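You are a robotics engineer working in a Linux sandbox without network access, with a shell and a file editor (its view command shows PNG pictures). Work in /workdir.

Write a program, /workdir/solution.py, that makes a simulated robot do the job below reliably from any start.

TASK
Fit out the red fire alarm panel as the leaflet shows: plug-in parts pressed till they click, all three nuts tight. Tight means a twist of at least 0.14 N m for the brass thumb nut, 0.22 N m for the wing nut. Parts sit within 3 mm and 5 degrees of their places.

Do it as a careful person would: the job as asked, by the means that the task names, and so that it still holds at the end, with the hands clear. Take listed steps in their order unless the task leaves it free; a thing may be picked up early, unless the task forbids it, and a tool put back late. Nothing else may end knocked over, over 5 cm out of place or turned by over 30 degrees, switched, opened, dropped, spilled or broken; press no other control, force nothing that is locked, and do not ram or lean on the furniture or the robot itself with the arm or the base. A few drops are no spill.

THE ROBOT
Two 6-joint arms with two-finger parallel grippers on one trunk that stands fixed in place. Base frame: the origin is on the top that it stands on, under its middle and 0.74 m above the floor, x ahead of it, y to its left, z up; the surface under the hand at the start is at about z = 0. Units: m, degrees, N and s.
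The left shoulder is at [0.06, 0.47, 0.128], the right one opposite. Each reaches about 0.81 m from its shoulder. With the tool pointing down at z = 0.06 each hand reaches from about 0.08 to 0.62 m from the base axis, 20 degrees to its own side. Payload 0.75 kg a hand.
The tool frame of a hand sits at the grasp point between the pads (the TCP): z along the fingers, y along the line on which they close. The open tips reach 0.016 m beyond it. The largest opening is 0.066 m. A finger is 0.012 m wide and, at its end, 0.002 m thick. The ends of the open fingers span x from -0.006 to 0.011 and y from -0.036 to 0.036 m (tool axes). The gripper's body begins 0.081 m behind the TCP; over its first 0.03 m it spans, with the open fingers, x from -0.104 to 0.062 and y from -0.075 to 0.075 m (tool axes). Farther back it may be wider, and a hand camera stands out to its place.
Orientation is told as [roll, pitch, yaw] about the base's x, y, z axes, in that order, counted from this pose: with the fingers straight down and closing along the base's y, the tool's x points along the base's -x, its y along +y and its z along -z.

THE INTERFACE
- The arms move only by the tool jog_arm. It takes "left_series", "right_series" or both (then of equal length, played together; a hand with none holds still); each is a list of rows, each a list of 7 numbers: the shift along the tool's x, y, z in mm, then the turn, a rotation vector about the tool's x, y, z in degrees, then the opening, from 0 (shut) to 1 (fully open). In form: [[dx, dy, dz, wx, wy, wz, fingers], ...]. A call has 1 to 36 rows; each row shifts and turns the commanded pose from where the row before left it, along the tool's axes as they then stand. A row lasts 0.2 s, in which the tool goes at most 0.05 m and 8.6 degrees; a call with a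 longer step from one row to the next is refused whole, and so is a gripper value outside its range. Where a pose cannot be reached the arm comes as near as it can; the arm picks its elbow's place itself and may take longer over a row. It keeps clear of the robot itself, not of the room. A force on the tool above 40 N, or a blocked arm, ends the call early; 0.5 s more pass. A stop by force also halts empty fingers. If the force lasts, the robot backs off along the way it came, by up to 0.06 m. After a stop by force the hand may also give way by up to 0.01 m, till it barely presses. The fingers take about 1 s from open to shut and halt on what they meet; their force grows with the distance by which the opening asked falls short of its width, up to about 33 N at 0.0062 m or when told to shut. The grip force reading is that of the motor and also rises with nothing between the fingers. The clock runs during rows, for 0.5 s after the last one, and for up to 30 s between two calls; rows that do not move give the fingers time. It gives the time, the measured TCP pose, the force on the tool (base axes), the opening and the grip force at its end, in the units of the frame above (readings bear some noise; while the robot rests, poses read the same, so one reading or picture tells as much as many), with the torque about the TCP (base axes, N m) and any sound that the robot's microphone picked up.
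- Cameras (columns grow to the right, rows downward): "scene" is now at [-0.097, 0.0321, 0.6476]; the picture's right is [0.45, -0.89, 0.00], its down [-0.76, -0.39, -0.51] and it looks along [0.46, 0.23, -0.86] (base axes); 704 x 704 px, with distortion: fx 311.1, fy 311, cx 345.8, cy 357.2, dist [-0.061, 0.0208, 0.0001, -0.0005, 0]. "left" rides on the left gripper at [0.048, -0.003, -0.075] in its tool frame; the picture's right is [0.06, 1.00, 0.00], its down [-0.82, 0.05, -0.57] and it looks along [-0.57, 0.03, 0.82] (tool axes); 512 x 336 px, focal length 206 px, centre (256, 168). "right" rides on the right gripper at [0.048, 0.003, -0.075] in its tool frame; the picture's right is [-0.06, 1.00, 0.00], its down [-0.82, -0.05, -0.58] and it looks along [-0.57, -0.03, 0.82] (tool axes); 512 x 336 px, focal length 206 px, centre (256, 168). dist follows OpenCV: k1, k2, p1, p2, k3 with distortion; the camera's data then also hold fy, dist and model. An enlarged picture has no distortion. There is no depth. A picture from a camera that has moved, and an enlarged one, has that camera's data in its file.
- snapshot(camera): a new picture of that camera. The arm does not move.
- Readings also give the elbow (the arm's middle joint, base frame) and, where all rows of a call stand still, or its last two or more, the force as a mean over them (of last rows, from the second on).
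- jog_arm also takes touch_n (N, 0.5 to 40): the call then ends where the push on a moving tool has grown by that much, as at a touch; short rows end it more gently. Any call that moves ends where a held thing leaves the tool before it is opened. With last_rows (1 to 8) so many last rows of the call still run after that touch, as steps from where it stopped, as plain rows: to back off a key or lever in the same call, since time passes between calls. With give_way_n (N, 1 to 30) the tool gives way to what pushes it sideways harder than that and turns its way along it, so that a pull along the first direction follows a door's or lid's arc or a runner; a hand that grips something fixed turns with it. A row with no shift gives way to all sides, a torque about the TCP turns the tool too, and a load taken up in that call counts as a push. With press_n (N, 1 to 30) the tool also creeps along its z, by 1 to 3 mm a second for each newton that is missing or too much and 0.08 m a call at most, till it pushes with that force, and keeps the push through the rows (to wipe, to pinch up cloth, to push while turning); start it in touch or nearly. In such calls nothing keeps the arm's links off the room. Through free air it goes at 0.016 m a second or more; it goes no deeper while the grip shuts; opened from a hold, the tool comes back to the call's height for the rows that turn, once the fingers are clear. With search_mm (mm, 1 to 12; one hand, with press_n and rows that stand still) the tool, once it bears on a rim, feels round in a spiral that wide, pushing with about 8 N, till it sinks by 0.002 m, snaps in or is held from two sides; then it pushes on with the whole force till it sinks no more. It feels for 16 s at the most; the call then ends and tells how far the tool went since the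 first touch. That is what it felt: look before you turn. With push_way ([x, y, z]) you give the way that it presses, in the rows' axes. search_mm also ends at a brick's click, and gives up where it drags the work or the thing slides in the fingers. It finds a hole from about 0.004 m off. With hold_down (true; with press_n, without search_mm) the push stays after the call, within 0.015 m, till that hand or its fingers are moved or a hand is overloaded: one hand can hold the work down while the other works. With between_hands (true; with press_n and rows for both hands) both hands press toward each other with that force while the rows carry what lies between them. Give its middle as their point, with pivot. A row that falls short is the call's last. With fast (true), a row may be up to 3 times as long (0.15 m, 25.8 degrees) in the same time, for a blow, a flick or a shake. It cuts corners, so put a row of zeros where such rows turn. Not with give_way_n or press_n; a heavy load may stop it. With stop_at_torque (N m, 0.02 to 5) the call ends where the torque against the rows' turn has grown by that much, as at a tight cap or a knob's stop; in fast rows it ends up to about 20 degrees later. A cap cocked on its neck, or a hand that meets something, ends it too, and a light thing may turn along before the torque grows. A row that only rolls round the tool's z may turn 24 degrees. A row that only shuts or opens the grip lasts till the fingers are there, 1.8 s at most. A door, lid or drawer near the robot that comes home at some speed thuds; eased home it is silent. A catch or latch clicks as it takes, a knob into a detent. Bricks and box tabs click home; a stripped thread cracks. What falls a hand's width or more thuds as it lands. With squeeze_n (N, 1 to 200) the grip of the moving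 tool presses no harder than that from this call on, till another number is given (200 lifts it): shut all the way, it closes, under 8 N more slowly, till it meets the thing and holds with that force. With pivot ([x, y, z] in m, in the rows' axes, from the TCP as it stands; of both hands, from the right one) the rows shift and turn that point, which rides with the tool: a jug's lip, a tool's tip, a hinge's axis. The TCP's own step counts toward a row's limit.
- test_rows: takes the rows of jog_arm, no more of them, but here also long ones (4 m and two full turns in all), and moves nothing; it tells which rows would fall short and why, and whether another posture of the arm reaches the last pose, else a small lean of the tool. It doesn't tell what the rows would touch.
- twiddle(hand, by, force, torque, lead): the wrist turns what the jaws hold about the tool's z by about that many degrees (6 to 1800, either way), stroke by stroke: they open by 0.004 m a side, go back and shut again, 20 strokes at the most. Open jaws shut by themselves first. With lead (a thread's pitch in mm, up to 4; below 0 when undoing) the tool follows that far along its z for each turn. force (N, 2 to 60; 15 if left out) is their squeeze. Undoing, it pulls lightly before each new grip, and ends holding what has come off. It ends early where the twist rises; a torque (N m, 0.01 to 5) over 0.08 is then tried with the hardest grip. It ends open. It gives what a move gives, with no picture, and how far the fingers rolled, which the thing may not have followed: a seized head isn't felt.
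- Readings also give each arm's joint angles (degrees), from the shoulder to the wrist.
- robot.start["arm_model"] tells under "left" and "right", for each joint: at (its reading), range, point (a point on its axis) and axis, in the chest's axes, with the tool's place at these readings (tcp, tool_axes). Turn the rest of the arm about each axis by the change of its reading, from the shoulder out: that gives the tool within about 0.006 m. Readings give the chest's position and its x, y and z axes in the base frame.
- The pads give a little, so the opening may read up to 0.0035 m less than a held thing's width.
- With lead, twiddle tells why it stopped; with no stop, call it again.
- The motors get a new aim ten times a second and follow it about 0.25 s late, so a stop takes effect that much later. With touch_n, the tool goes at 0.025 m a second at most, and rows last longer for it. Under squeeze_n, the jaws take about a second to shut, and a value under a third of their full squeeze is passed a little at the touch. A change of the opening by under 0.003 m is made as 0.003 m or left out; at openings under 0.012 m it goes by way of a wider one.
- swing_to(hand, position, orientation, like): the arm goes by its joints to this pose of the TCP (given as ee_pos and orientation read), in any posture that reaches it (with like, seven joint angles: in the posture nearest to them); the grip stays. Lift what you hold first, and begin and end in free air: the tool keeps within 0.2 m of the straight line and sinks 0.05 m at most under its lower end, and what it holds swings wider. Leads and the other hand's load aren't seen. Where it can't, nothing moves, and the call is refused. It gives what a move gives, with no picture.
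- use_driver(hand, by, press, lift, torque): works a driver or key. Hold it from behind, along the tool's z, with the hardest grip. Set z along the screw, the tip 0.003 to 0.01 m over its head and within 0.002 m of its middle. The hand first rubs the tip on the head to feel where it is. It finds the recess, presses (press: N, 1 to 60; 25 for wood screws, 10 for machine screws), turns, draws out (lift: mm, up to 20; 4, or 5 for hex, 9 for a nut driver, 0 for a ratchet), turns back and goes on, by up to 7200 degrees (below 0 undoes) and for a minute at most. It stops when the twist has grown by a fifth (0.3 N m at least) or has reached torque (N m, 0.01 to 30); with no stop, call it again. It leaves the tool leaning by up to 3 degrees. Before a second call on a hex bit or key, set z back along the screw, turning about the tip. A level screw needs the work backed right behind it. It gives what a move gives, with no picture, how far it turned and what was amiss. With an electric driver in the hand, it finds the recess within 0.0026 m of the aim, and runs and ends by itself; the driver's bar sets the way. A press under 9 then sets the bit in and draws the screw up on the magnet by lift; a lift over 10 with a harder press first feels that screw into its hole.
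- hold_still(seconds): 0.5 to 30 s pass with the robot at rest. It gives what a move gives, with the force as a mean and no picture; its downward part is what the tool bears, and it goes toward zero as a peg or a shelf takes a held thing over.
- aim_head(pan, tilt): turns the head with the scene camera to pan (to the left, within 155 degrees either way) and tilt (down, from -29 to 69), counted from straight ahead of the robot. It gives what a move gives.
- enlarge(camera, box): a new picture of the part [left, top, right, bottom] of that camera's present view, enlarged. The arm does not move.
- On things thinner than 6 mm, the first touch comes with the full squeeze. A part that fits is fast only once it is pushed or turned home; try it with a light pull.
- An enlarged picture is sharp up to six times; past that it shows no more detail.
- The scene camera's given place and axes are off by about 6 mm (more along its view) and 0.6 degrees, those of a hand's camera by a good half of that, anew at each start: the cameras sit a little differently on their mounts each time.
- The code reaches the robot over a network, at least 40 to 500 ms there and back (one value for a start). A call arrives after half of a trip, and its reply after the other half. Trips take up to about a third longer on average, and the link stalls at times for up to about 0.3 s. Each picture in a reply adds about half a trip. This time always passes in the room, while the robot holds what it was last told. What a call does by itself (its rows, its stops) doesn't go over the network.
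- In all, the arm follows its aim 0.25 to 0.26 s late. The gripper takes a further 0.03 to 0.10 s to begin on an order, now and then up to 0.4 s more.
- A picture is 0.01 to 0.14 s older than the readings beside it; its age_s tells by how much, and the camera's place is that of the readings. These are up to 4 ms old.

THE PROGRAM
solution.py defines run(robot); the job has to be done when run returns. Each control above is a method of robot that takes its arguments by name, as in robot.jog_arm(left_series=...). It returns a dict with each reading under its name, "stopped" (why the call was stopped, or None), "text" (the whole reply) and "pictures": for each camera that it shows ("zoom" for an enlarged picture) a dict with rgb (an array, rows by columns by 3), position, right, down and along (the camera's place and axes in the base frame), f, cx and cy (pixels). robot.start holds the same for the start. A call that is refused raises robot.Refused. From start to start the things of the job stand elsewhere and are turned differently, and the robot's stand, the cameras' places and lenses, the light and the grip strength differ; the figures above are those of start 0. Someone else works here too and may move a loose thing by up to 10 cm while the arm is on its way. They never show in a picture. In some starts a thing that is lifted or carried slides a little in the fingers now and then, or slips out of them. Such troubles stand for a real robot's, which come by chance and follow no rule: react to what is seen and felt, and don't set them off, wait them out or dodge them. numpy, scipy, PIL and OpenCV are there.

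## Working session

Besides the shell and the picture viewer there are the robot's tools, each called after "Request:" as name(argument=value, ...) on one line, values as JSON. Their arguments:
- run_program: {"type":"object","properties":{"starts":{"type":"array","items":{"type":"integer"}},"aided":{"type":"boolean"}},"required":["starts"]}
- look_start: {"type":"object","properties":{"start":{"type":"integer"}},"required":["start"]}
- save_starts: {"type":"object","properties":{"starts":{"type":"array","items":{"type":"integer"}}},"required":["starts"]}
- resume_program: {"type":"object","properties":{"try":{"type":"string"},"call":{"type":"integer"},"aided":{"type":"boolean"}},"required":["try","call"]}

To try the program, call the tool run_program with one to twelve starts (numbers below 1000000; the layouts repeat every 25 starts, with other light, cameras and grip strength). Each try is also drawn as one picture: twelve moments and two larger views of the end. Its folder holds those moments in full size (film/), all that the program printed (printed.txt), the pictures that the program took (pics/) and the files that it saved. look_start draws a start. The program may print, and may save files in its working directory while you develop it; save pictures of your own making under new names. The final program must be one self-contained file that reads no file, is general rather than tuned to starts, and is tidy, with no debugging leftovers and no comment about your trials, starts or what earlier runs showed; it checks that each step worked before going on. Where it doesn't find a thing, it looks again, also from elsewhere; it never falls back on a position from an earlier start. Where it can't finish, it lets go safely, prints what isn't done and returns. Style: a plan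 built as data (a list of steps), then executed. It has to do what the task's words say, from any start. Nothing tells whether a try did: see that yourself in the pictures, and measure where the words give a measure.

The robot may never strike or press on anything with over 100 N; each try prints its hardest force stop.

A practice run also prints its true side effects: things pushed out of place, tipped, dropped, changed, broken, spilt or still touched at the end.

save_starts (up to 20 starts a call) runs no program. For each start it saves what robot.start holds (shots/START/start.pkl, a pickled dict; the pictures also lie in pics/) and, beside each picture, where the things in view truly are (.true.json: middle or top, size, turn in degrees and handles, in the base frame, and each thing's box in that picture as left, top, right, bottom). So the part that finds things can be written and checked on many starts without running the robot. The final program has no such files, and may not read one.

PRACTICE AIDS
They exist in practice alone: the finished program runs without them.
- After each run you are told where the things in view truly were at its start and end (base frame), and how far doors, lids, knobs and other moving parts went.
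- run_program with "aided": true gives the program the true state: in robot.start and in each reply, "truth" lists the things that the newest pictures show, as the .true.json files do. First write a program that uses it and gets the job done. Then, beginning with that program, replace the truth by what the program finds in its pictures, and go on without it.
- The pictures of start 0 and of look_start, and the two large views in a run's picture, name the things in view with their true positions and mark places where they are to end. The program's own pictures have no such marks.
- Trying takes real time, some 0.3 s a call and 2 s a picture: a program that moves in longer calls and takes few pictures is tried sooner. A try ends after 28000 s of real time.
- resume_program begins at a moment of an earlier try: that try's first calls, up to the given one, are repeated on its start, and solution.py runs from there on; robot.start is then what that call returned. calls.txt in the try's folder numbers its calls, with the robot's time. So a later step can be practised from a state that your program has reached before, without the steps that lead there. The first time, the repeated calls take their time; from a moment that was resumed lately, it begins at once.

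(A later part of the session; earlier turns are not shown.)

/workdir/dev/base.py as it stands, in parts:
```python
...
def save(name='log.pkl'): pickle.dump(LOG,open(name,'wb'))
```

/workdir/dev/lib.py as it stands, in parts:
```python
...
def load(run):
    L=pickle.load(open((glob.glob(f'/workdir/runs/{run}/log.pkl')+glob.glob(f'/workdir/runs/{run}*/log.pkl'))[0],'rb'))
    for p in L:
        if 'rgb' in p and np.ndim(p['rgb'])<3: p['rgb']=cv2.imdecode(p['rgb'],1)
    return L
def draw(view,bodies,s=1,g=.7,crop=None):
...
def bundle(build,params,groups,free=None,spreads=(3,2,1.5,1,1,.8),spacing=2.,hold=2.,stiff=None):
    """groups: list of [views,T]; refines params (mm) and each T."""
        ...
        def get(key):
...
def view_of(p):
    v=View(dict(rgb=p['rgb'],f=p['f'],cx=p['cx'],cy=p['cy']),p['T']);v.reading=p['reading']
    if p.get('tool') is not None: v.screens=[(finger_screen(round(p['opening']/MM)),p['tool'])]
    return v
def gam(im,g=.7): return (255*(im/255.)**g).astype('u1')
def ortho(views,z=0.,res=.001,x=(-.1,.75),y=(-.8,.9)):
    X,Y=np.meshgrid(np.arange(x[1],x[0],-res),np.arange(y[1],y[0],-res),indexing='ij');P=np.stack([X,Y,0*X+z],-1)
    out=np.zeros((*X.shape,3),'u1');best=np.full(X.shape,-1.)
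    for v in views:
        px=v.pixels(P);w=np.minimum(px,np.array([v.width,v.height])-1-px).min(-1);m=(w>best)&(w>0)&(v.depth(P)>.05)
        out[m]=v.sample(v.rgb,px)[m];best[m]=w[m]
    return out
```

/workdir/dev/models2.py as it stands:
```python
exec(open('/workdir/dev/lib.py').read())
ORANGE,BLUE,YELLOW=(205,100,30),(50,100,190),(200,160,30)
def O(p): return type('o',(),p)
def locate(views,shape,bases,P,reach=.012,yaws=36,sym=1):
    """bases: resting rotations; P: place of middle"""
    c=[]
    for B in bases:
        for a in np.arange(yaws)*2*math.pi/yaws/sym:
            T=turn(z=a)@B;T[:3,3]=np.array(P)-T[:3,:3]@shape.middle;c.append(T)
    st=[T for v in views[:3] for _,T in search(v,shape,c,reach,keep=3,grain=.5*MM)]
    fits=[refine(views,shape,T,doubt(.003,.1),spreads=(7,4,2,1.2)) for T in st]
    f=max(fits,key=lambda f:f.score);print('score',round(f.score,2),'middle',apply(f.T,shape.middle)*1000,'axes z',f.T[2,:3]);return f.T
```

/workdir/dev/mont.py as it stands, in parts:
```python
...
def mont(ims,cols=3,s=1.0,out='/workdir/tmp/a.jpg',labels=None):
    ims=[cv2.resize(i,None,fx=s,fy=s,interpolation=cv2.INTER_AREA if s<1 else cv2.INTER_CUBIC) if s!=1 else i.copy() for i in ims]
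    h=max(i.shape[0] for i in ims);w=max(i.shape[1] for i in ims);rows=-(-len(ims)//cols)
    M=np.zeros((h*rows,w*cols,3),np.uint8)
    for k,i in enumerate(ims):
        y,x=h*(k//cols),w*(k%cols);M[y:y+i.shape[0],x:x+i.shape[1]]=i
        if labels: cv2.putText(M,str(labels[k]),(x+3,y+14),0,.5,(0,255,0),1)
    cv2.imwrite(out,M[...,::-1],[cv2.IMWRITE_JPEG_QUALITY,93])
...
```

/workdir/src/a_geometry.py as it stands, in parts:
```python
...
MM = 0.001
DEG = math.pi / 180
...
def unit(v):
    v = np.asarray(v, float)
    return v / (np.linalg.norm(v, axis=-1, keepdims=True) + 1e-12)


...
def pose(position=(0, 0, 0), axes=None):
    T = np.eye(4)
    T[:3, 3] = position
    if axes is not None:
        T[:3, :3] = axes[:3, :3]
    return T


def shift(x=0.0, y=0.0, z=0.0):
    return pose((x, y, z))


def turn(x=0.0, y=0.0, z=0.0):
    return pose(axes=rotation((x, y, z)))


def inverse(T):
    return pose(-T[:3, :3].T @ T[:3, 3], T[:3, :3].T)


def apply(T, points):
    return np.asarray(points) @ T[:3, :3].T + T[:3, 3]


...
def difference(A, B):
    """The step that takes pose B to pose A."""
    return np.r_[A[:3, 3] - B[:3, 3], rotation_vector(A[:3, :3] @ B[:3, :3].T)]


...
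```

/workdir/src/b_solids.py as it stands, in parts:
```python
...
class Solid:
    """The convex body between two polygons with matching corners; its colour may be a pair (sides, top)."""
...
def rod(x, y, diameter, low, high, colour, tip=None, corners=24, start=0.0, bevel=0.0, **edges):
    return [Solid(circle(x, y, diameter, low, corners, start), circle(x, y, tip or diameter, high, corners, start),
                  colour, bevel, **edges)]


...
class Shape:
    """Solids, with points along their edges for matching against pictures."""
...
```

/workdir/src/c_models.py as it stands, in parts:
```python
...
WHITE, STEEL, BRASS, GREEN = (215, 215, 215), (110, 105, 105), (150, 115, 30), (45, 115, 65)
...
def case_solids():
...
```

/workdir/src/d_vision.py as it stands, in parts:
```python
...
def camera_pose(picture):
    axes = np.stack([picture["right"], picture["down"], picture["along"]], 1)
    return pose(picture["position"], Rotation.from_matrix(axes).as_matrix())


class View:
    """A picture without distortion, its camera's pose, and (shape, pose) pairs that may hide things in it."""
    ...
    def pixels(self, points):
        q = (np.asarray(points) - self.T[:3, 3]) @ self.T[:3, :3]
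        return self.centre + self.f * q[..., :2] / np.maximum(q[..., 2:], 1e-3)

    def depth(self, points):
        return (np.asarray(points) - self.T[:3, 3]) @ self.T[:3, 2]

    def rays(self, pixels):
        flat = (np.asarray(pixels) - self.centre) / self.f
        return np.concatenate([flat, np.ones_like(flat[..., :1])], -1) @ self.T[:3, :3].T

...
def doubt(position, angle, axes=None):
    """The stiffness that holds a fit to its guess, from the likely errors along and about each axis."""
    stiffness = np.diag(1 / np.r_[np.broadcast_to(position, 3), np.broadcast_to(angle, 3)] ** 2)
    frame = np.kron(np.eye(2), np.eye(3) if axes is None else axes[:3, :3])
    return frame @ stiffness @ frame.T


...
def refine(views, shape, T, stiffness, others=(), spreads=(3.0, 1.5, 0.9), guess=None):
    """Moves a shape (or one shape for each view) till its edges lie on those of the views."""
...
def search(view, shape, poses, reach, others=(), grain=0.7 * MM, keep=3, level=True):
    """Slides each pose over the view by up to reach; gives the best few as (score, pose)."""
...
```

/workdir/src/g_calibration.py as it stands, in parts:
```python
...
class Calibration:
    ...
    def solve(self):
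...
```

View /workdir/tmp/a.jpg

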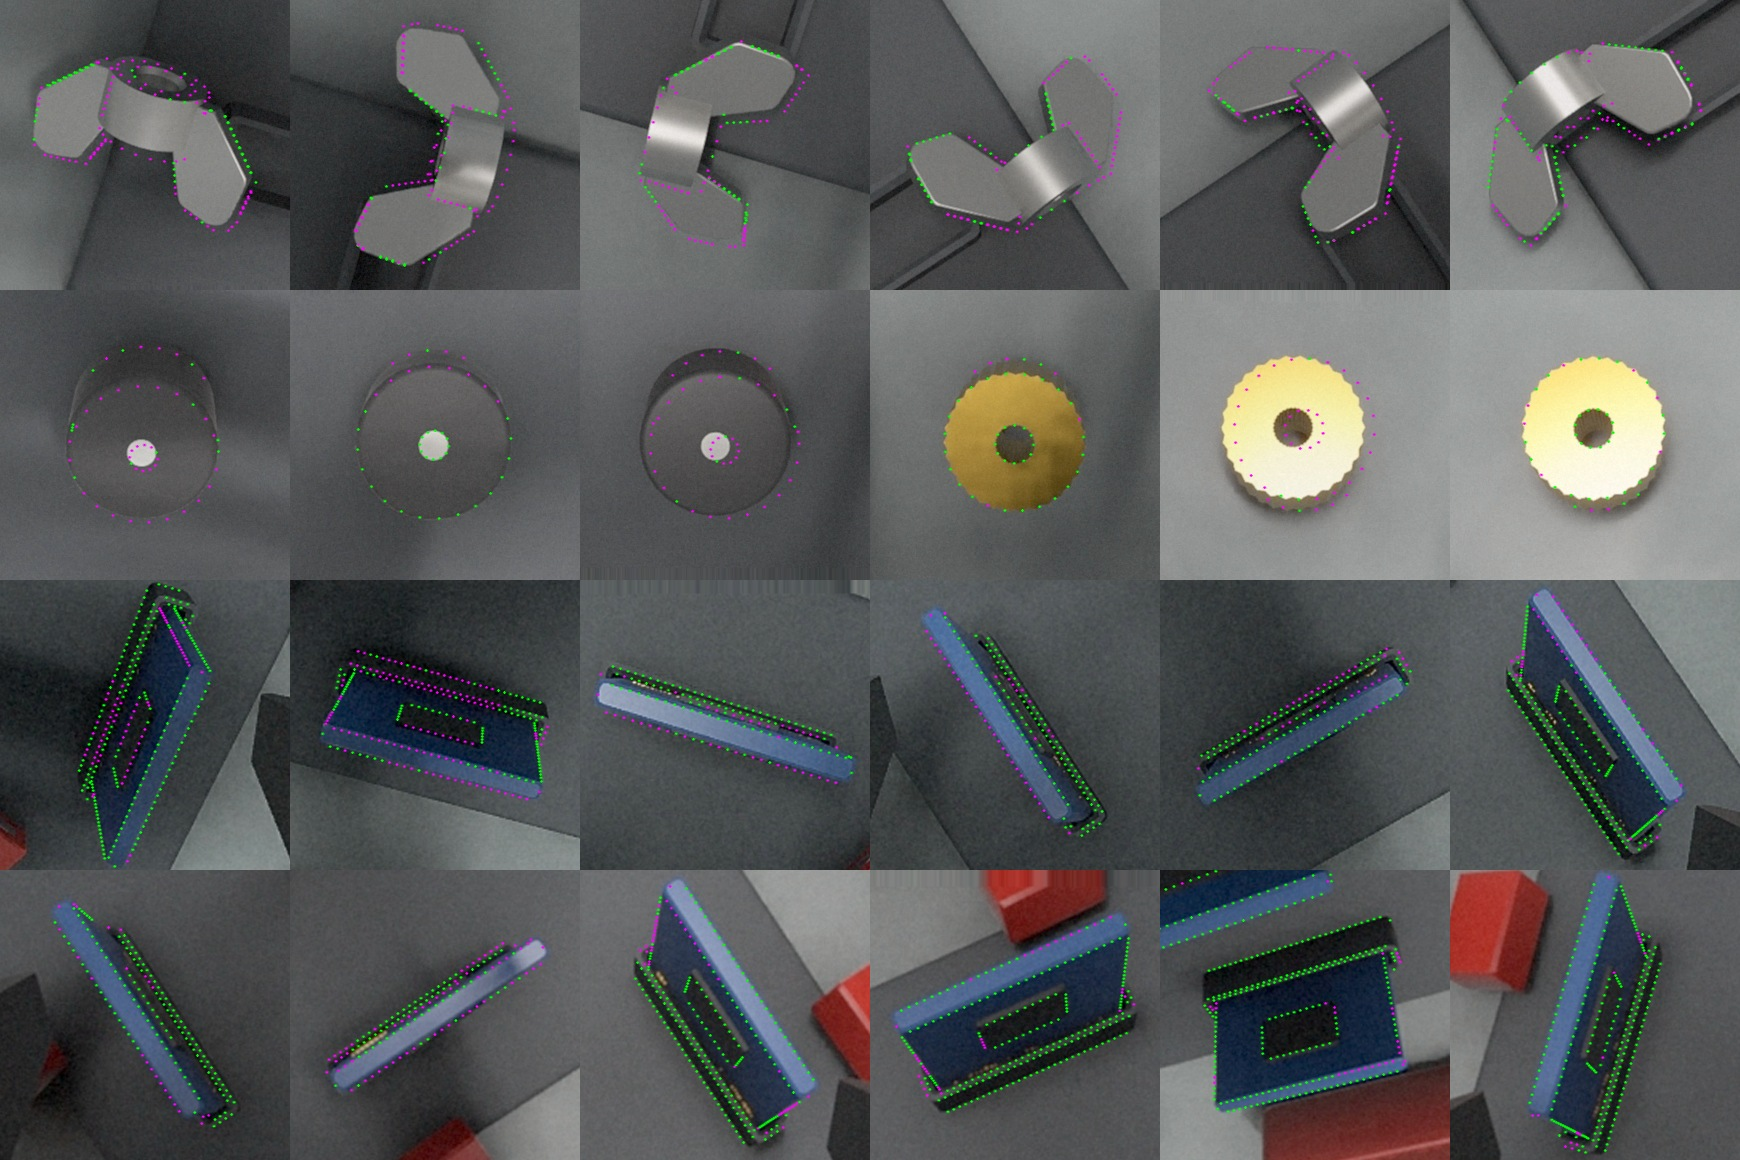

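```bash
cd /workdir && cat > tmp/a1.py <<'E'
exec(open('/workdir/dev/models2.py').read())
C=load('010_start6');ims=[]
V=[view_of(q) for q in C[21:28]]
def wing(p):
    g=O(p);S=rod(0,0,g.d,0,g.h,STEEL,corners=20)+rod(0,0,g.hole,-.02,g.h+.02,(40,40,40),corners=12,sides=False)
    out=[(g.x0,g.z0),(g.x1,g.z1),(g.x2,g.z2),(g.x3,g.z3),(g.x4,g.z4),(g.x5,g.z5)]
    for s in(-1,1): S.append(Solid([(s*x,-g.t/2,z) for x,z in out],[(s*x,g.t/2,z) for x,z in out],STEEL,.6))
    return S
p=dict(d=15,h=8,hole=7,t=2.5,x0=6.8,z0=1,x1=17,z1=7.5,x2=18,z2=15.5,x3=15,z3=18.2,x4=9,z4=16,x5=5.5,z5=6)
sh=Shape(wing(p),1.5)
G=[[[v],locate([v],sh,[turn(y=5*DEG)@turn(x=a*DEG) for a in(85,95)],(.307,-.4175,.0101),reach=.005,yaws=72)] for v in V]
p=bundle(wing,p,G,spacing=1.,spreads=(4,3,2,1.5,1.5,1.2),stiff=doubt(.0005,.03))
ims+=[draw(g[0][0],[(Shape(wing(p),1.),g[1])],crop=290) for g in G[:6]]
V=[view_of(q) for q in C[35:38]]
def nut(p):
    g=O(p);return rod(0,0,g.d,0,g.h,BRASS)+rod(0,0,g.hole,-.02,g.h+.02,(40,30,10),corners=12,sides=False)
p=dict(d=19.6,h=12,hole=5.5);G=[[[v],locate([v],Shape(nut(p),1.5),[np.eye(4)],(.1257,-.1043,.006),yaws=1)] for v in V];p=bundle(nut,p,G,spacing=1.,stiff=doubt(.0003,.002))
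D=load('008_start6');print([(i,p['tag']) for i,p in enumerate(D)][24:],D[25].keys())
ims+=[cv2.resize(gam(D[i]['rgb']),None,fx=.566,fy=.566) for i in(25,27,29,31,33,35,39,41,43)]
A=load('007_start3');print([(i,p['tag']) for i,p in enumerate(A) if 'rgb' in p])
mont(ims,6)
E
time python3 tmp/a1.py
```

```text
score 0.27 middle [ 306.822 -418.861   11.499] axes z [0.111 0.992 0.066]
score 0.36 middle [ 308.314 -417.984   15.754] axes z [-0.105  0.99   0.097]
score 0.32 middle [ 305.416 -415.603   10.709] axes z [-0.169  0.985 -0.037]
score 0.29 middle [ 307.893 -418.535   12.635] axes z [-0.049  0.991  0.124]
score 0.3 middle [ 307.88  -416.602   13.837] axes z [-0.19   0.974  0.123]
score 0.33 middle [ 307.319 -417.776   12.424] axes z [-0.092  0.98   0.176]
score 0.3 middle [ 306.385 -417.318   14.681] axes z [-0.056  0.997  0.046]
d=14.57(0.10) h=8.22 hole=7.46(0.23) t=-0.01(0.17) x0=8.73(0.17) z0=-0.32(0.17) x1=18.22(0.08) z1=9.29(0.11) x2=17.31(0.10) z2=17.12(0.22) x3=15.30(0.28) z3=17.97(0.11) x4=8.67(0.09) z4=16.70(0.12) x5=4.25(0.40) z5=6.25(0.97)
score 0.68 middle [ 125.826 -103.711    9.107] axes z [ 0.02  -0.029  0.999]
score 0.65 middle [ 127.387 -104.746   10.393] axes z [-0.013 -0.027  1.   ]
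score 0.67 middle [ 126.354 -104.642   10.411] axes z [-0.026  0.009  1.   ]
d=19.66(0.10) h=11.83(0.47) hole=5.53
[(24, 'power supply'), (25, 'power supply'), (26, 'power supply'), (27, 'power supply'), (28, 'standby battery'), (29, 'standby battery'), (30, 'standby battery'), (31, 'standby battery'), (32, 'yellow battery strap'), (33, 'yellow battery strap'), (34, 'yellow battery strap'), (35, 'yellow battery strap'), (36, 'frames'), (37, 'frames'), (38, 'display'), (39, 'display'), (40, 'display'), (41, 'display'), (42, 'display'), (43, 'display'), (44, 'wing'), (45, 'wing'), (46, 'wing'), (47, 'wing'), (48, 'wing'), (49, 'wing'), (50, 'buzzer'), (51, 'buzzer'), (52, 'buzzer'), (53, 'buzzer'), (54, 'buzzer'), (55, 'buzzer'), (56, 'nut'), (57, 'nut'), (58, 'nut'), (59, 'nut'), (60, 'nut'), (61, 'nut'), (62, 'yellow'), (63, 'yellow'), (64, 'yellow'), (65, 'yellow'), (66, 'yellow'), (67, 'yellow'), (68, 'fuse'), (69, 'fuse'), (70, 'fuse'), (71, 'fuse'), (72, 'fuse'), (73, 'fuse'), (74, 'relay'), (75, 'relay'), (76, 'relay'), (77, 'relay'), (78, 'relay'), (79, 'relay'), (80, 'card'), (81, 'card'), (82, 'card'), (83, 'card'), (84, 'card'), (85, 'card'), (86, 'tower'), (87, 'tower'), (88, 'tower'), (89, 'tower'), (90, 'tower'), (91, 'tower')] dict_keys(['position', 'right', 'down', 'along', 'f', 'cx', 'cy', 'age_s', 'rgb', 'tag', 'side', 'read', 'q', 'cmd', 'reply'])
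[(0, 's'), (1, 'tile'), (2, 'tile'), (3, 'tile'), (4, 'tile'), (5, 'red panel case'), (6, 'main circuit board'), (7, 'standby battery'), (8, 'standby battery'), (9, 'power supply'), (10, 'yellow battery strap'), (11, 'blue terminal plug'), (12, 'white terminal plug'), (13, 'blue zone card'), (14, 'blue zone card'), (15, 'grey relay'), (16, 'grey relay'), (17, 'red fuse carrier'), (18, 'red fuse carrier'), (19, 'round buzzer'), (20, 's'), (21, 'tile'), (22, 'tile'), (23, 'tile'), (24, 'tile'), (25, 'orange terminal plug'), (26, 'yellow terminal plug'), (27, 's'), (28, 'tile'), (29, 'tile')]
real	0m3.741s
user	0m3.467s
sys	0m0.244s
```

View /workdir/tmp/a.jpg

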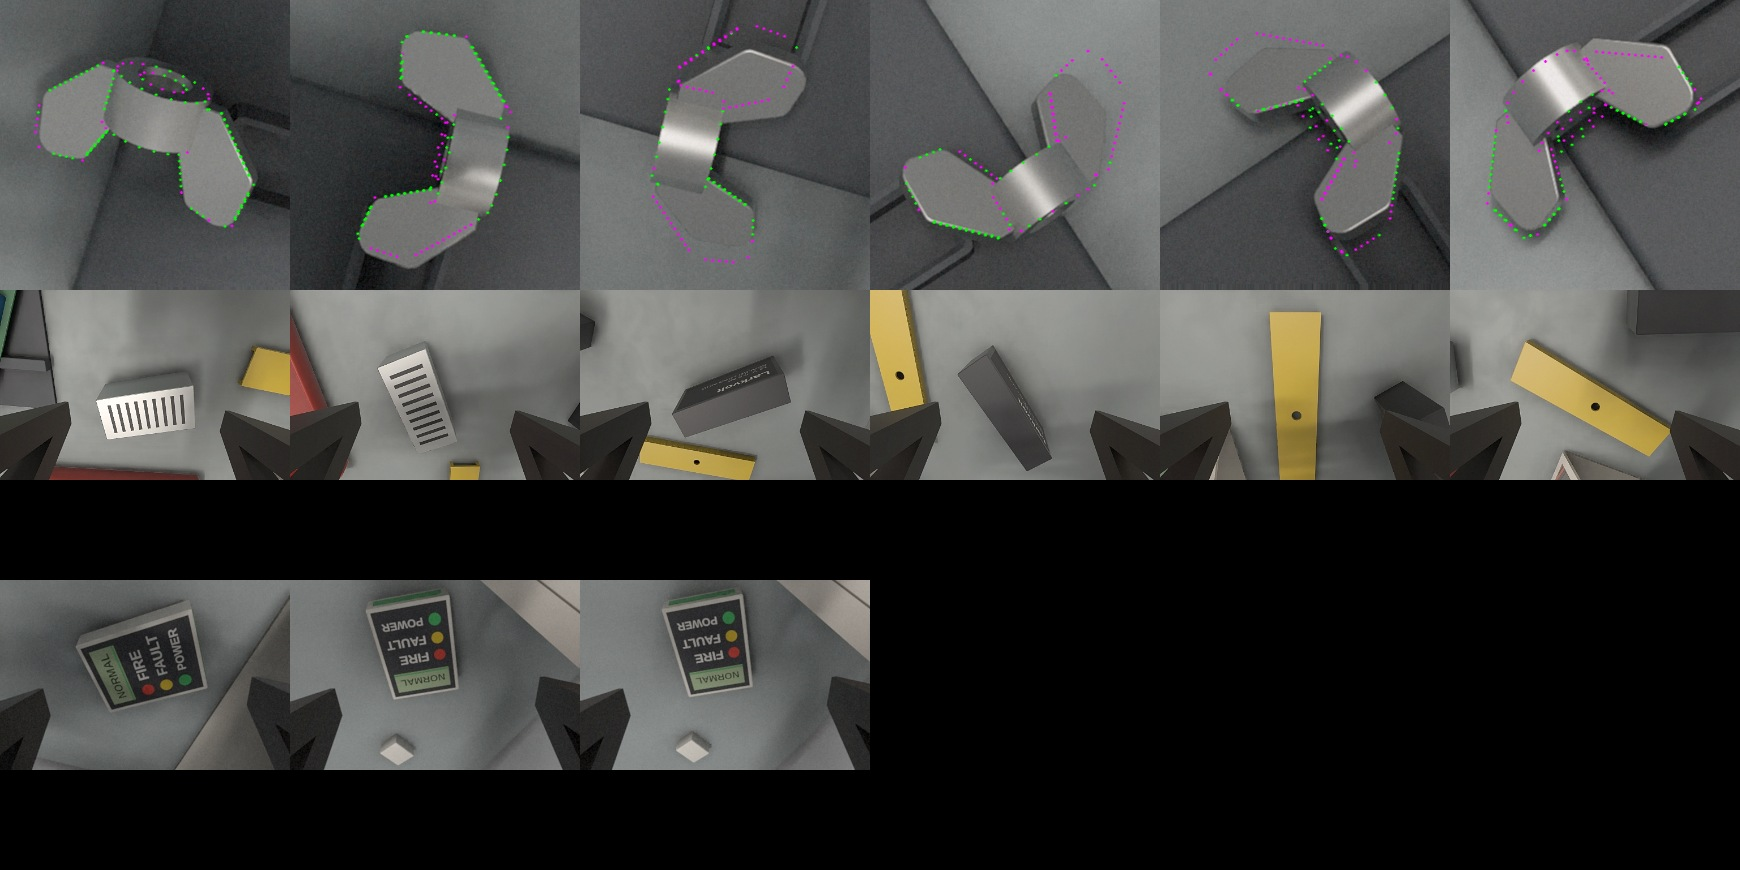

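```bash
cd /workdir && cat >> dev/models2.py <<'E'
def tri(V,px):
    M=np.zeros((3,3));b=np.zeros(3)
    for v,p in zip(V,px):
        d=unit(v.rays(np.array(p,float)));P=np.eye(3)-np.outer(d,d);M+=P;b+=P@v.T[:3,3]
    return np.linalg.solve(M,b)
E
cat > tmp/a1.py <<'E'
exec(open('/workdir/dev/models2.py').read())
C=load('010_start6');ims=[]
V=[view_of(q) for q in C[21:28]];W=V[::2];off=np.array([(0,572),(435,572),(870,572),(1305,572)])
pts=dict(Ab=[(321,765),(690,629),(1156,792),(1485,605)],At=[(296,804),(738,653),(1108,815),(1540,595)],Ae=[(262,778),(715,686),(1086,778),(1548,640)],
Bb=[(143,683),(640,787),(1045,656),(1570,793)],Bt=[(140,741),(690,793),(1011,695),(1608,758)],Be=[(175,748),(694,768),(1035,714),(1588,729)])
P={k:tri(W,(np.array(v)-off)/.85) for k,v in pts.items()}
A=np.array([P['A'+k] for k in 'bte']);B=np.array([P['B'+k] for k in 'bte']);x=unit((A-B).sum(0));M=(A+B)/2;z=M[1]-M[0];z=unit(z-x*(z@x));y=np.cross(z,x)
T=pose(M[1]-z*.0175,np.c_[x,y,z]);print(T);print(apply(inverse(T),A)*1000,apply(inverse(T),B)*1000)
def wing(p):
    g=O(p);S=rod(0,0,g.d,0,g.h,STEEL,corners=20)+rod(0,0,g.hole,-.02,g.h+.02,(40,40,40),corners=12,sides=False)
    out=[(g.x0,g.z0),(g.x1,g.z1),(g.x2,g.z2),(g.x3,g.z3),(g.x4,g.z4),(g.x5,g.z5)]
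    for s in(-1,1): S.append(Solid([(s*x,-g.t/2,z) for x,z in out],[(s*x,g.t/2,z) for x,z in out],STEEL,.6))
    return S
p=dict(d=15,h=8,hole=7,t=3,x0=7,z0=.5,x1=17,z1=8.5,x2=18,z2=16,x3=15.5,z3=18,x4=9.3,z4=16,x5=5.5,z5=6)
if T[2,1]<0: T=T@turn(z=math.pi)
T=T@shift(y=-.0015)
sh=Shape(wing(p),1.5)
G=[[[v],refine([v],sh,T,doubt(.001,.02),spreads=(9,6,3)).T] for v in V]
p=bundle(wing,p,G,spacing=1.,spreads=(4,3,2,1.5,1.5,1.2),stiff=doubt(.0003,.01))
for g in G: print(difference(g[1],T)*np.r_[[1000]*3,[57]*3])
ims+=[draw(g[0][0],[(Shape(wing(p),1.),g[1])],crop=290) for g in G[:6]]
mont(ims,6)
E
time python3 tmp/a1.py
```

```text
[[-0.058 -0.093  0.994  0.298]
 [ 0.918 -0.396  0.017 -0.417]
 [ 0.392  0.914  0.108  0.011]
 [ 0.     0.     0.     1.   ]]
[[18.146  0.936  8.512]
 [15.879 -0.27  17.434]
 [ 8.037 -0.684 15.799]] [[-19.295  -0.936   7.831]
 [-15.879   0.27   17.566]
 [ -9.056   0.648  16.347]]
d=14.78(0.09) h=8.41 hole=7.11(0.28) t=0.20(0.09) x0=8.33(0.11) z0=-0.84(0.10) x1=18.45 z1=8.78(0.09) x2=17.51 z2=16.84(0.16) x3=15.19(0.21) z3=18.32(0.08) x4=9.03(0.09) z4=16.94(0.10) x5=4.36(0.46) z5=6.47(1.03)
[ 0.218 -1.605  0.395  0.555  1.445  0.322]
[ 0.568 -0.376  1.246 -0.283  1.465 -0.125]
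[-0.823 -0.938  0.455 -0.431  1.176  0.098]
[ 0.712 -1.009  0.217  0.03   1.831  0.197]
[ 0.195 -2.057  0.86  -0.305 -0.575 -0.36 ]
[-0.989 -1.002  1.138 -0.144  1.464 -0.458]
[-0.452  0.088  0.691 -0.161  1.518 -0.013]
real	0m1.247s
user	0m1.187s
sys	0m0.060s
```

View /workdir/tmp/a.jpg

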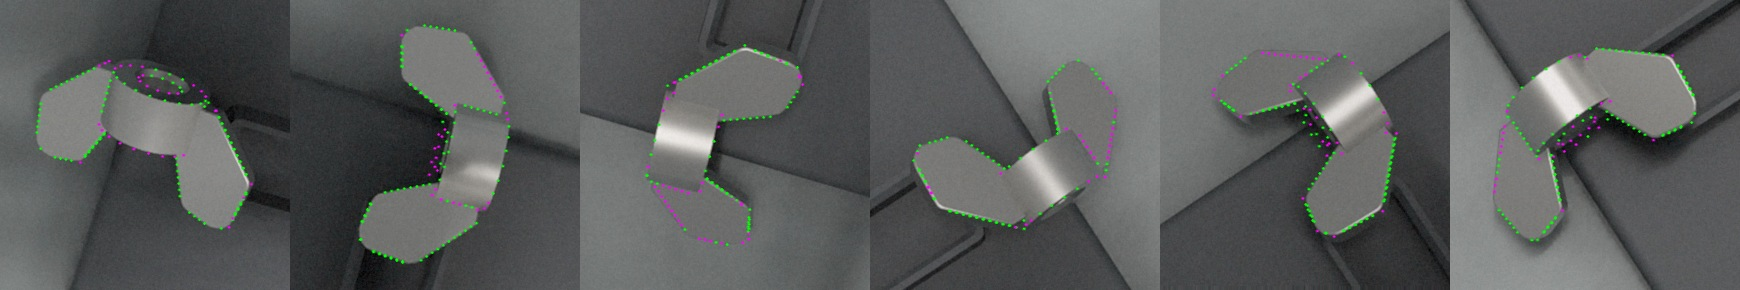

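```bash
cd /workdir && cat > tmp/a1.py <<'E'
exec(open('/workdir/dev/models2.py').read())
import json,collections
S=collections.defaultdict(list)
for f in glob.glob('shots/*/**/*.true.json',recursive=True)+glob.glob('start*/pics/*.true.json'):
    d=json.load(open(f));d=d if isinstance(d,list) else d.get('things',d)
    for t in d: S[t['name']].append((tuple(t.get('size',())),t.get('tilt'),tuple(t.get('foot_top_z',()))))
for k,v in S.items(): print(k,len(v),collections.Counter(x[0] for x in v).most_common(2),sorted(set(x[1] for x in v if x[1] is not None)),collections.Counter(x[2] for x in v).most_common(3))
E
python3 tmp/a1.py | cut -c1-260; ls shots/0 shots/0/pics; ls runs/007_start3 runs/007_start3/film | head -40
```

```text
red panel case 36 [((0.3, 0.22, 0.084), 36)] [0] [((0.0, 0.084), 36)]
main circuit board 36 [((0.21, 0.1, 0.028), 36)] [0, 5, 6, 7, 8, 10] [((0.015, 0.043), 12), ((0.0, 0.055), 6), ((0.0, 0.028), 3)]
standby battery 72 [((0.096, 0.025, 0.062), 72)] [0] [((0.0, 0.062), 72)]
power supply 36 [((0.038, 0.08, 0.046), 36)] [0] [((0.0, 0.046), 36)]
yellow battery strap 36 [((0.14, 0.033, 0.012), 36)] [0] [((0.0, 0.012), 36)]
orange terminal plug 36 [((0.024, 0.013, 0.021), 36)] [90, 99] [((0.006, 0.019), 18), ((0.0, 0.013), 12), ((0.0, 0.017), 3)]
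blue terminal plug 36 [((0.024, 0.013, 0.021), 36)] [90, 104] [((0.0, 0.013), 15), ((0.006, 0.019), 15), ((0.0, 0.024), 3)]
yellow terminal plug 36 [((0.024, 0.013, 0.021), 36)] [90] [((0.0, 0.013), 27), ((0.006, 0.019), 9)]
white terminal plug 36 [((0.024, 0.013, 0.021), 36)] [90] [((0.0, 0.013), 24), ((0.006, 0.019), 12)]
blue zone card 72 [((0.006, 0.044, 0.04), 72)] [0] [((0.006, 0.046), 72)]
grey relay 72 [((0.015, 0.02, 0.024), 72)] [81, 89, 90] [((0.0, 0.015), 48), ((0.006, 0.021), 18), ((0.0, 0.021), 3)]
red fuse carrier 72 [((0.024, 0.01, 0.02), 72)] [74, 90, 118] [((0.0, 0.01), 51), ((0.006, 0.016), 15), ((0.0, 0.019), 3)]
shots/0:
pics
start.pkl

shots/0/pics:
000_left.json
000_left.png
000_left.true.json
000_right.json
000_right.png
000_right.true.json
000_scene.json
000_scene.png
000_scene.true.json
runs/007_start3:
calls.txt
film
film.png
log.pkl
pics
printed.txt
solution.py

runs/007_start3/film:
00_0s.png
01_6s.png
02_6s.png
03_8s.png
04_13s.png
05_13s.png
06_19s.png
07_19s.png
08_19s.png
09_24s.png
10_24s.png
11_25s.png
```

```bash
cd /workdir && cat >> dev/models2.py <<'E'
CASE=Shape(case_solids(),2.5)
def survey_views(k):
    """calibrated head views of run 007 and the truth"""
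    L=load(f'007_start{k}');truth=L[-1]['truth'] if 'truth' in L[-1] else L[-1];c=[t for t in truth if t['name']=='red panel case'][0]
    true=pose((*c['centre'][:2],0))@turn(z=c['yaw']*DEG)
    f=f'/workdir/tmp/head{k}.npy'
    if not os.path.exists(f):
        v=View([p for p in L if p.get('tag')=='red panel case'][0])
        fit=max((refine([v],CASE,T,doubt(.012,.015),spreads=(4,2.5,1.5,.9,.9),guess=true) for _,T in search(v,CASE,[true@turn(z=a*DEG) for a in(-1,0,1)],.03,grain=2*MM)),key=lambda f:f.score)
        np.save(f,inverse(v.T)@true@inverse(fit.T)@v.T);print(k,'case score',fit.score)
    E=np.load(f);V=[]
    for p in L:
        if 'rgb' in p and p['tag']!='s': v=View(p,camera_pose(p)@E);v.tag=p['tag'];V.append(v)
    return V,truth,true
E
cat > tmp/a1.py <<'E'
exec(open('/workdir/dev/models2.py').read())
ims=[]
for k in range(12):
    V,truth,case=survey_views(k);ims.append(gam(ortho([v for v in V if v.tag=='tile'],res=.0019,x=(-.05,.75),y=(-.85,.8))))
mont(ims,2,labels=list(range(12)))
im=cv2.imread('tmp/a.jpg');h=im.shape[0]//2;cv2.imwrite('tmp/a.jpg',im[:h]);cv2.imwrite('tmp/b.jpg',im[h:]);print(im.shape)
E
time python3 tmp/a1.py
```

```text
0 case score 0.5988871178677531
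1 case score 0.6976626741565164
2 case score 0.6978655741789823
3 case score 0.7132847418112633
4 case score 0.7187298589326421
5 case score 0.6937971668886582
6 case score 0.7196745998962231
7 case score 0.7051611140150427
8 case score 0.7565499722754764
9 case score 0.70346312312679
10 case score 0.7090660340763436
11 case score 0.703627266145145
(2532, 1738, 3)
real	0m13.841s
user	0m13.271s
sys	0m0.500s
```

View /workdir/tmp/a.jpg

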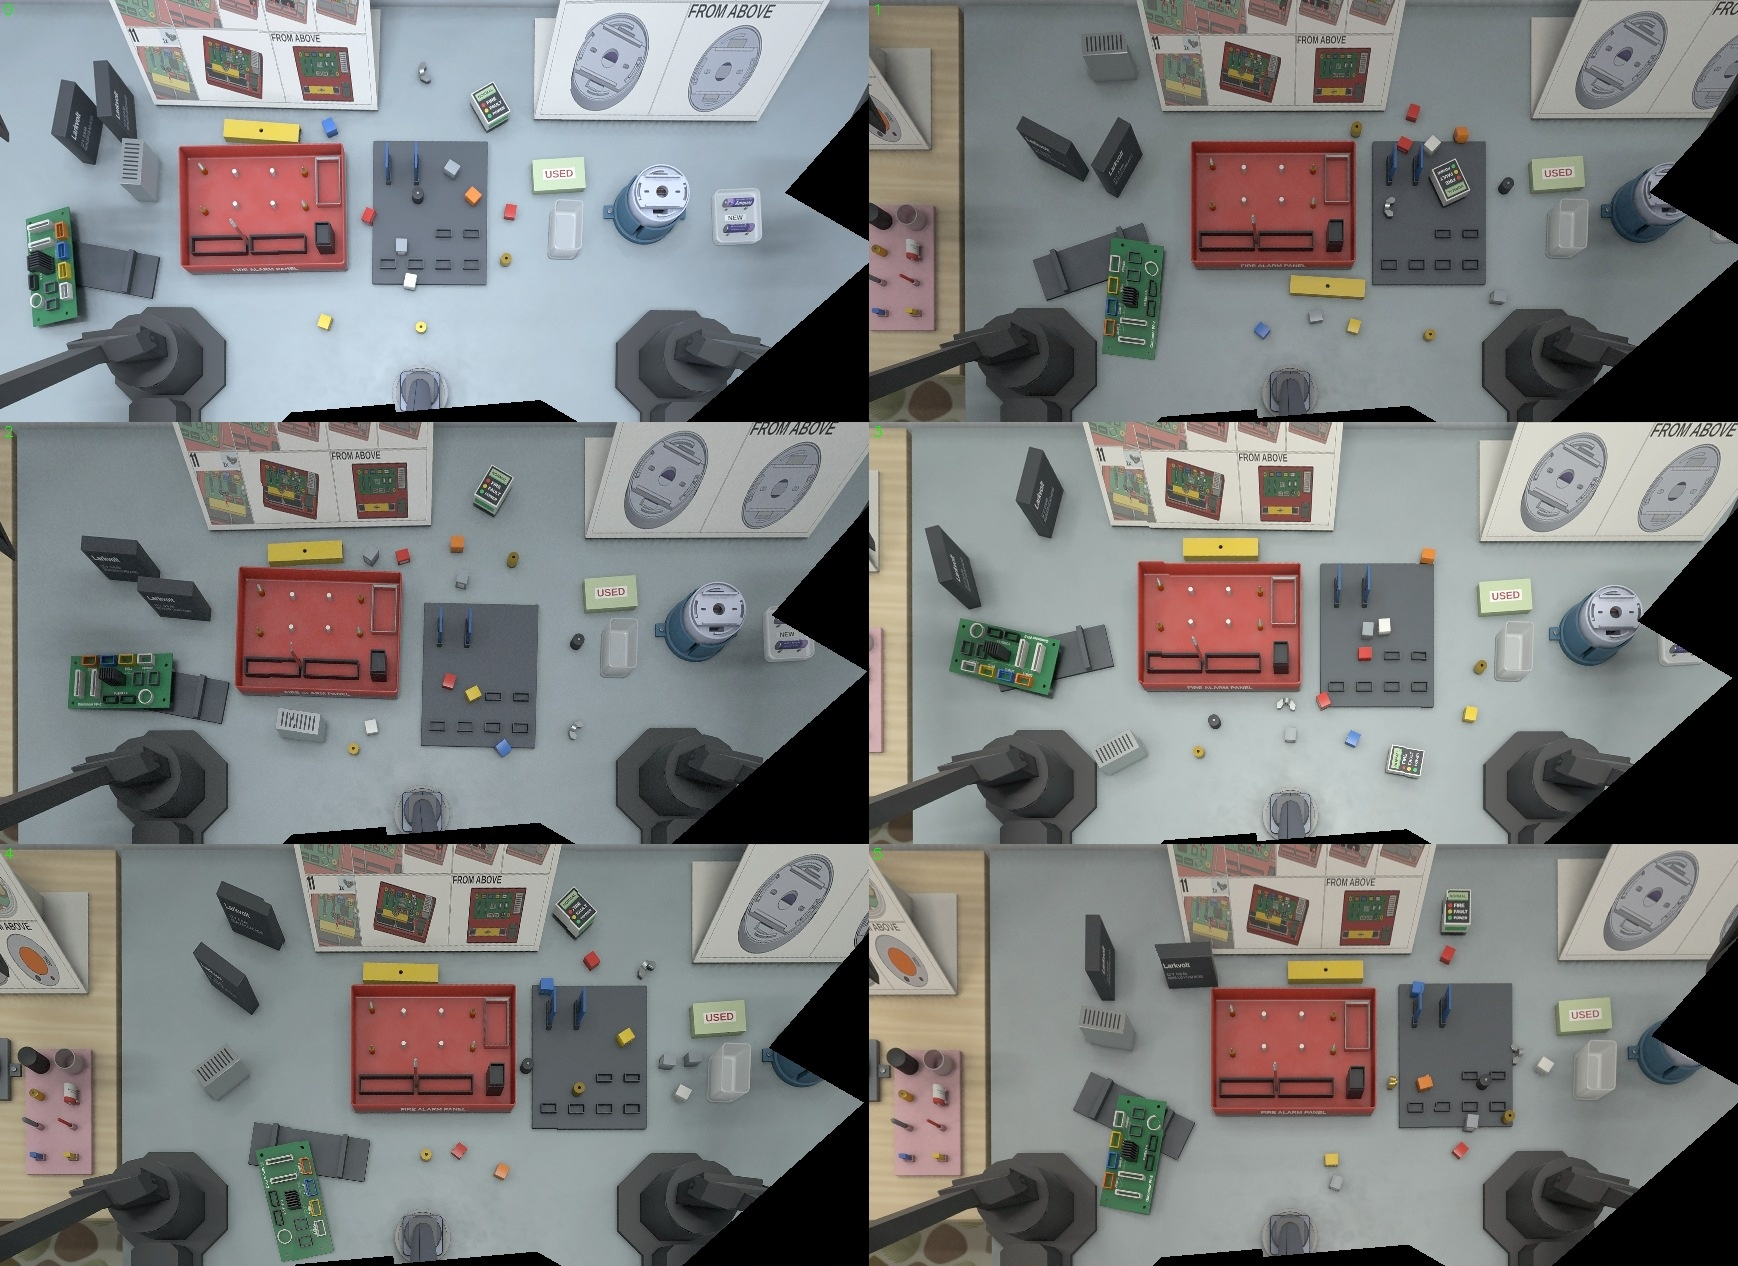

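View /workdir/tmp/b.jpg

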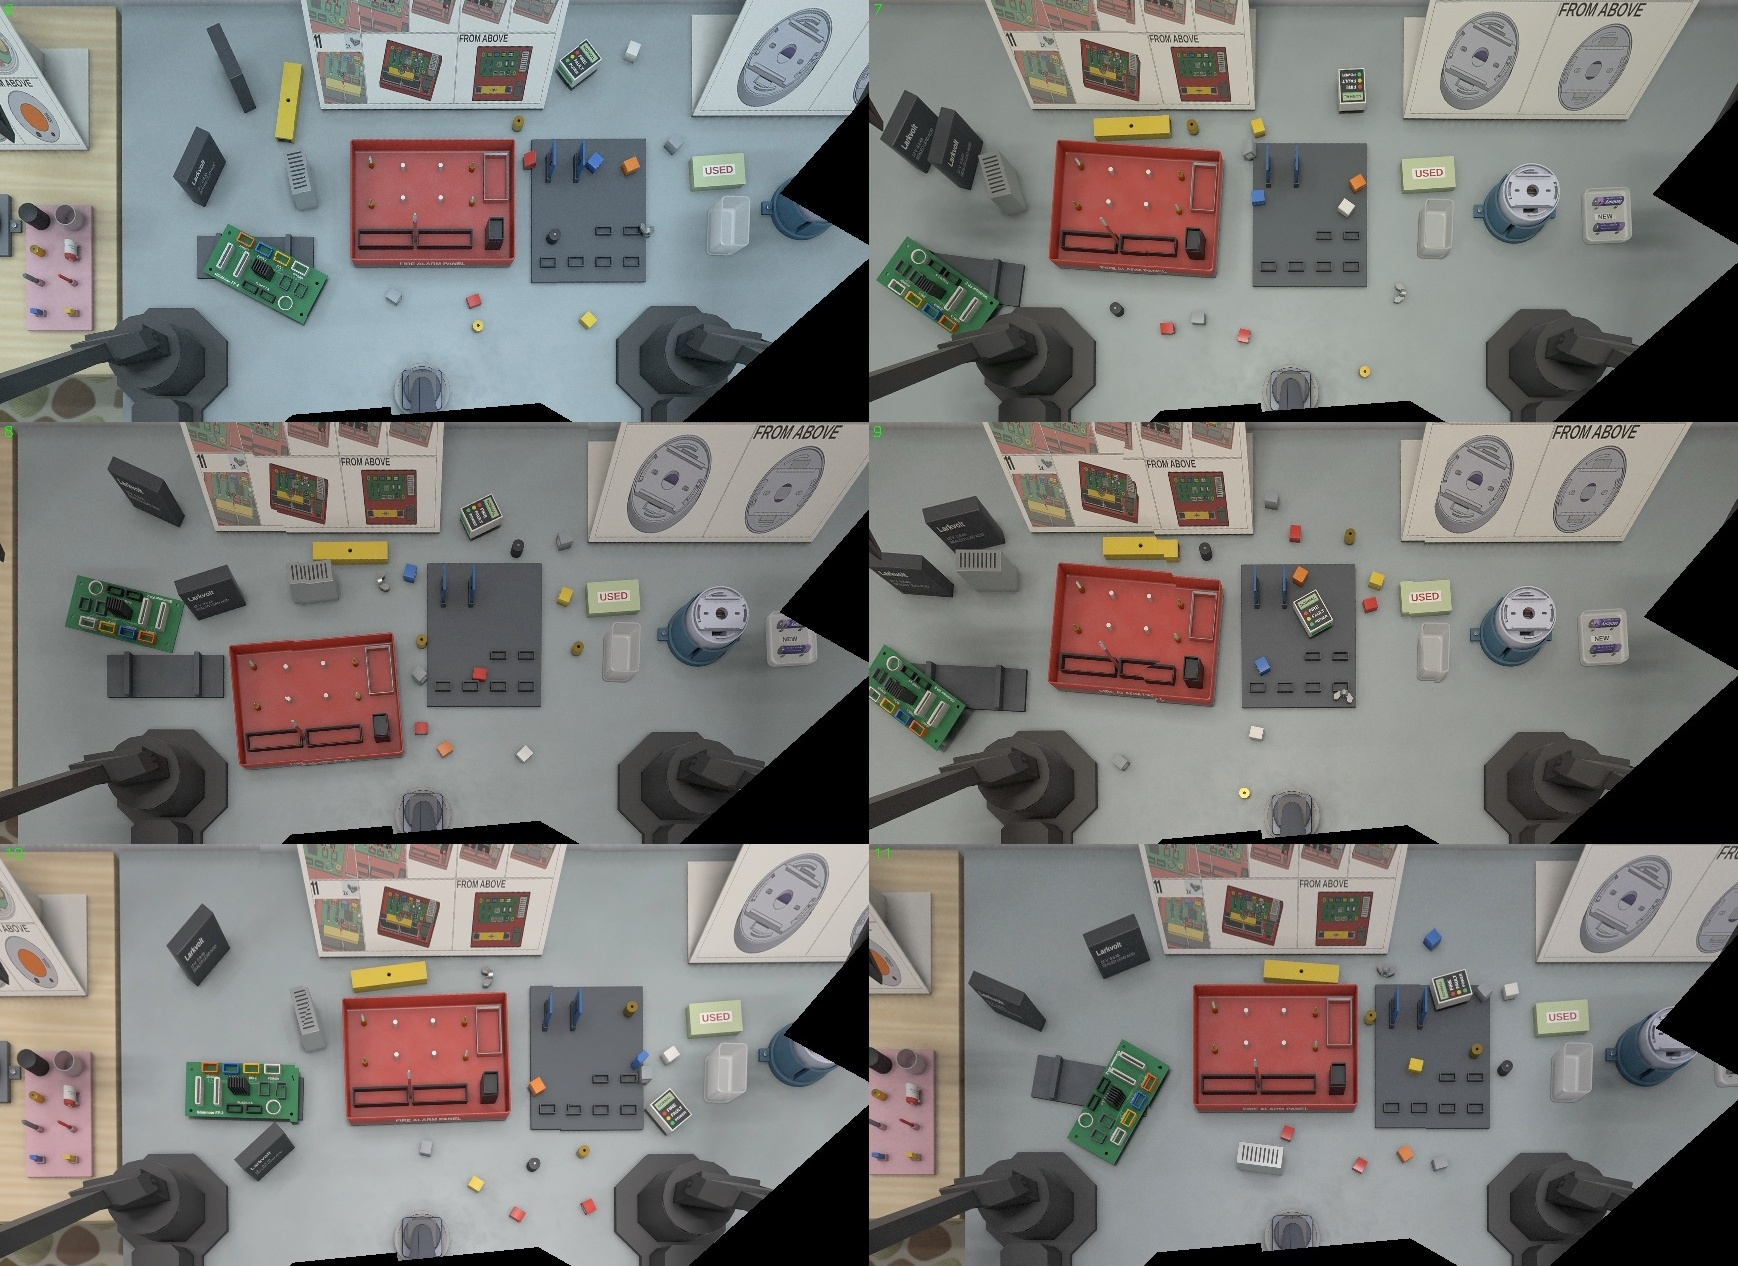

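```bash
cd /workdir && cat >> dev/models2.py <<'E'
def best_view(V,P):
    def m(v):
        p=v.pixels(np.array(P));return min(p.min(),(np.array([v.width,v.height])-p).min())
    return max(V,key=m)
def crop(V,P,size=.05,px=260):
    v=best_view(V,P);p=v.pixels(np.array(P));s=px/(2*size*v.f/v.depth(np.array(P)))
    return gam(cv2.warpAffine(v.rgb,np.array([[s,0,px/2-s*p[0]],[0,s,px/2-s*p[1]]]),(px,px),flags=cv2.INTER_CUBIC))
def at(u,v,k):
    """base position of a pixel in the layout montage"""
    return np.array([.75-(v%422)*.0019,.8-(u%869)*.0019,0])
E
cat > tmp/a1.py <<'E'
exec(open('/workdir/dev/models2.py').read())
D={0:(490,105),1:(1450,180),2:(492,490),3:(1405,762),4:(575,912),5:(1457,910),6:(580,65),7:(1352,90),8:(480,515),9:(1312,612),10:(670,1112),11:(1453,988)}
Wn={0:(424,72),1:(1390,207),2:(575,730),3:(1286,704),4:(646,968),5:(1516,1050),6:(646,231),7:(1400,292),8:(383,583),9:(1343,696),10:(487,977),11:(1386,971)}
a=[];b=[]
for k in range(12):
    V=[v for v in survey_views(k)[0] if v.tag=='tile'];a.append(crop(V,at(*D[k],k)));b.append(crop(V,at(*Wn[k],k),.03))
    if k==5: b[-1][:130,:130]=crop(V,at(1392,1082,k),.025,130)
A=load('013_start1')
mont(a+b,6)
E
time python3 tmp/a1.py
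```

```text
real	0m2.095s
user	0m1.895s
sys	0m0.130s
```

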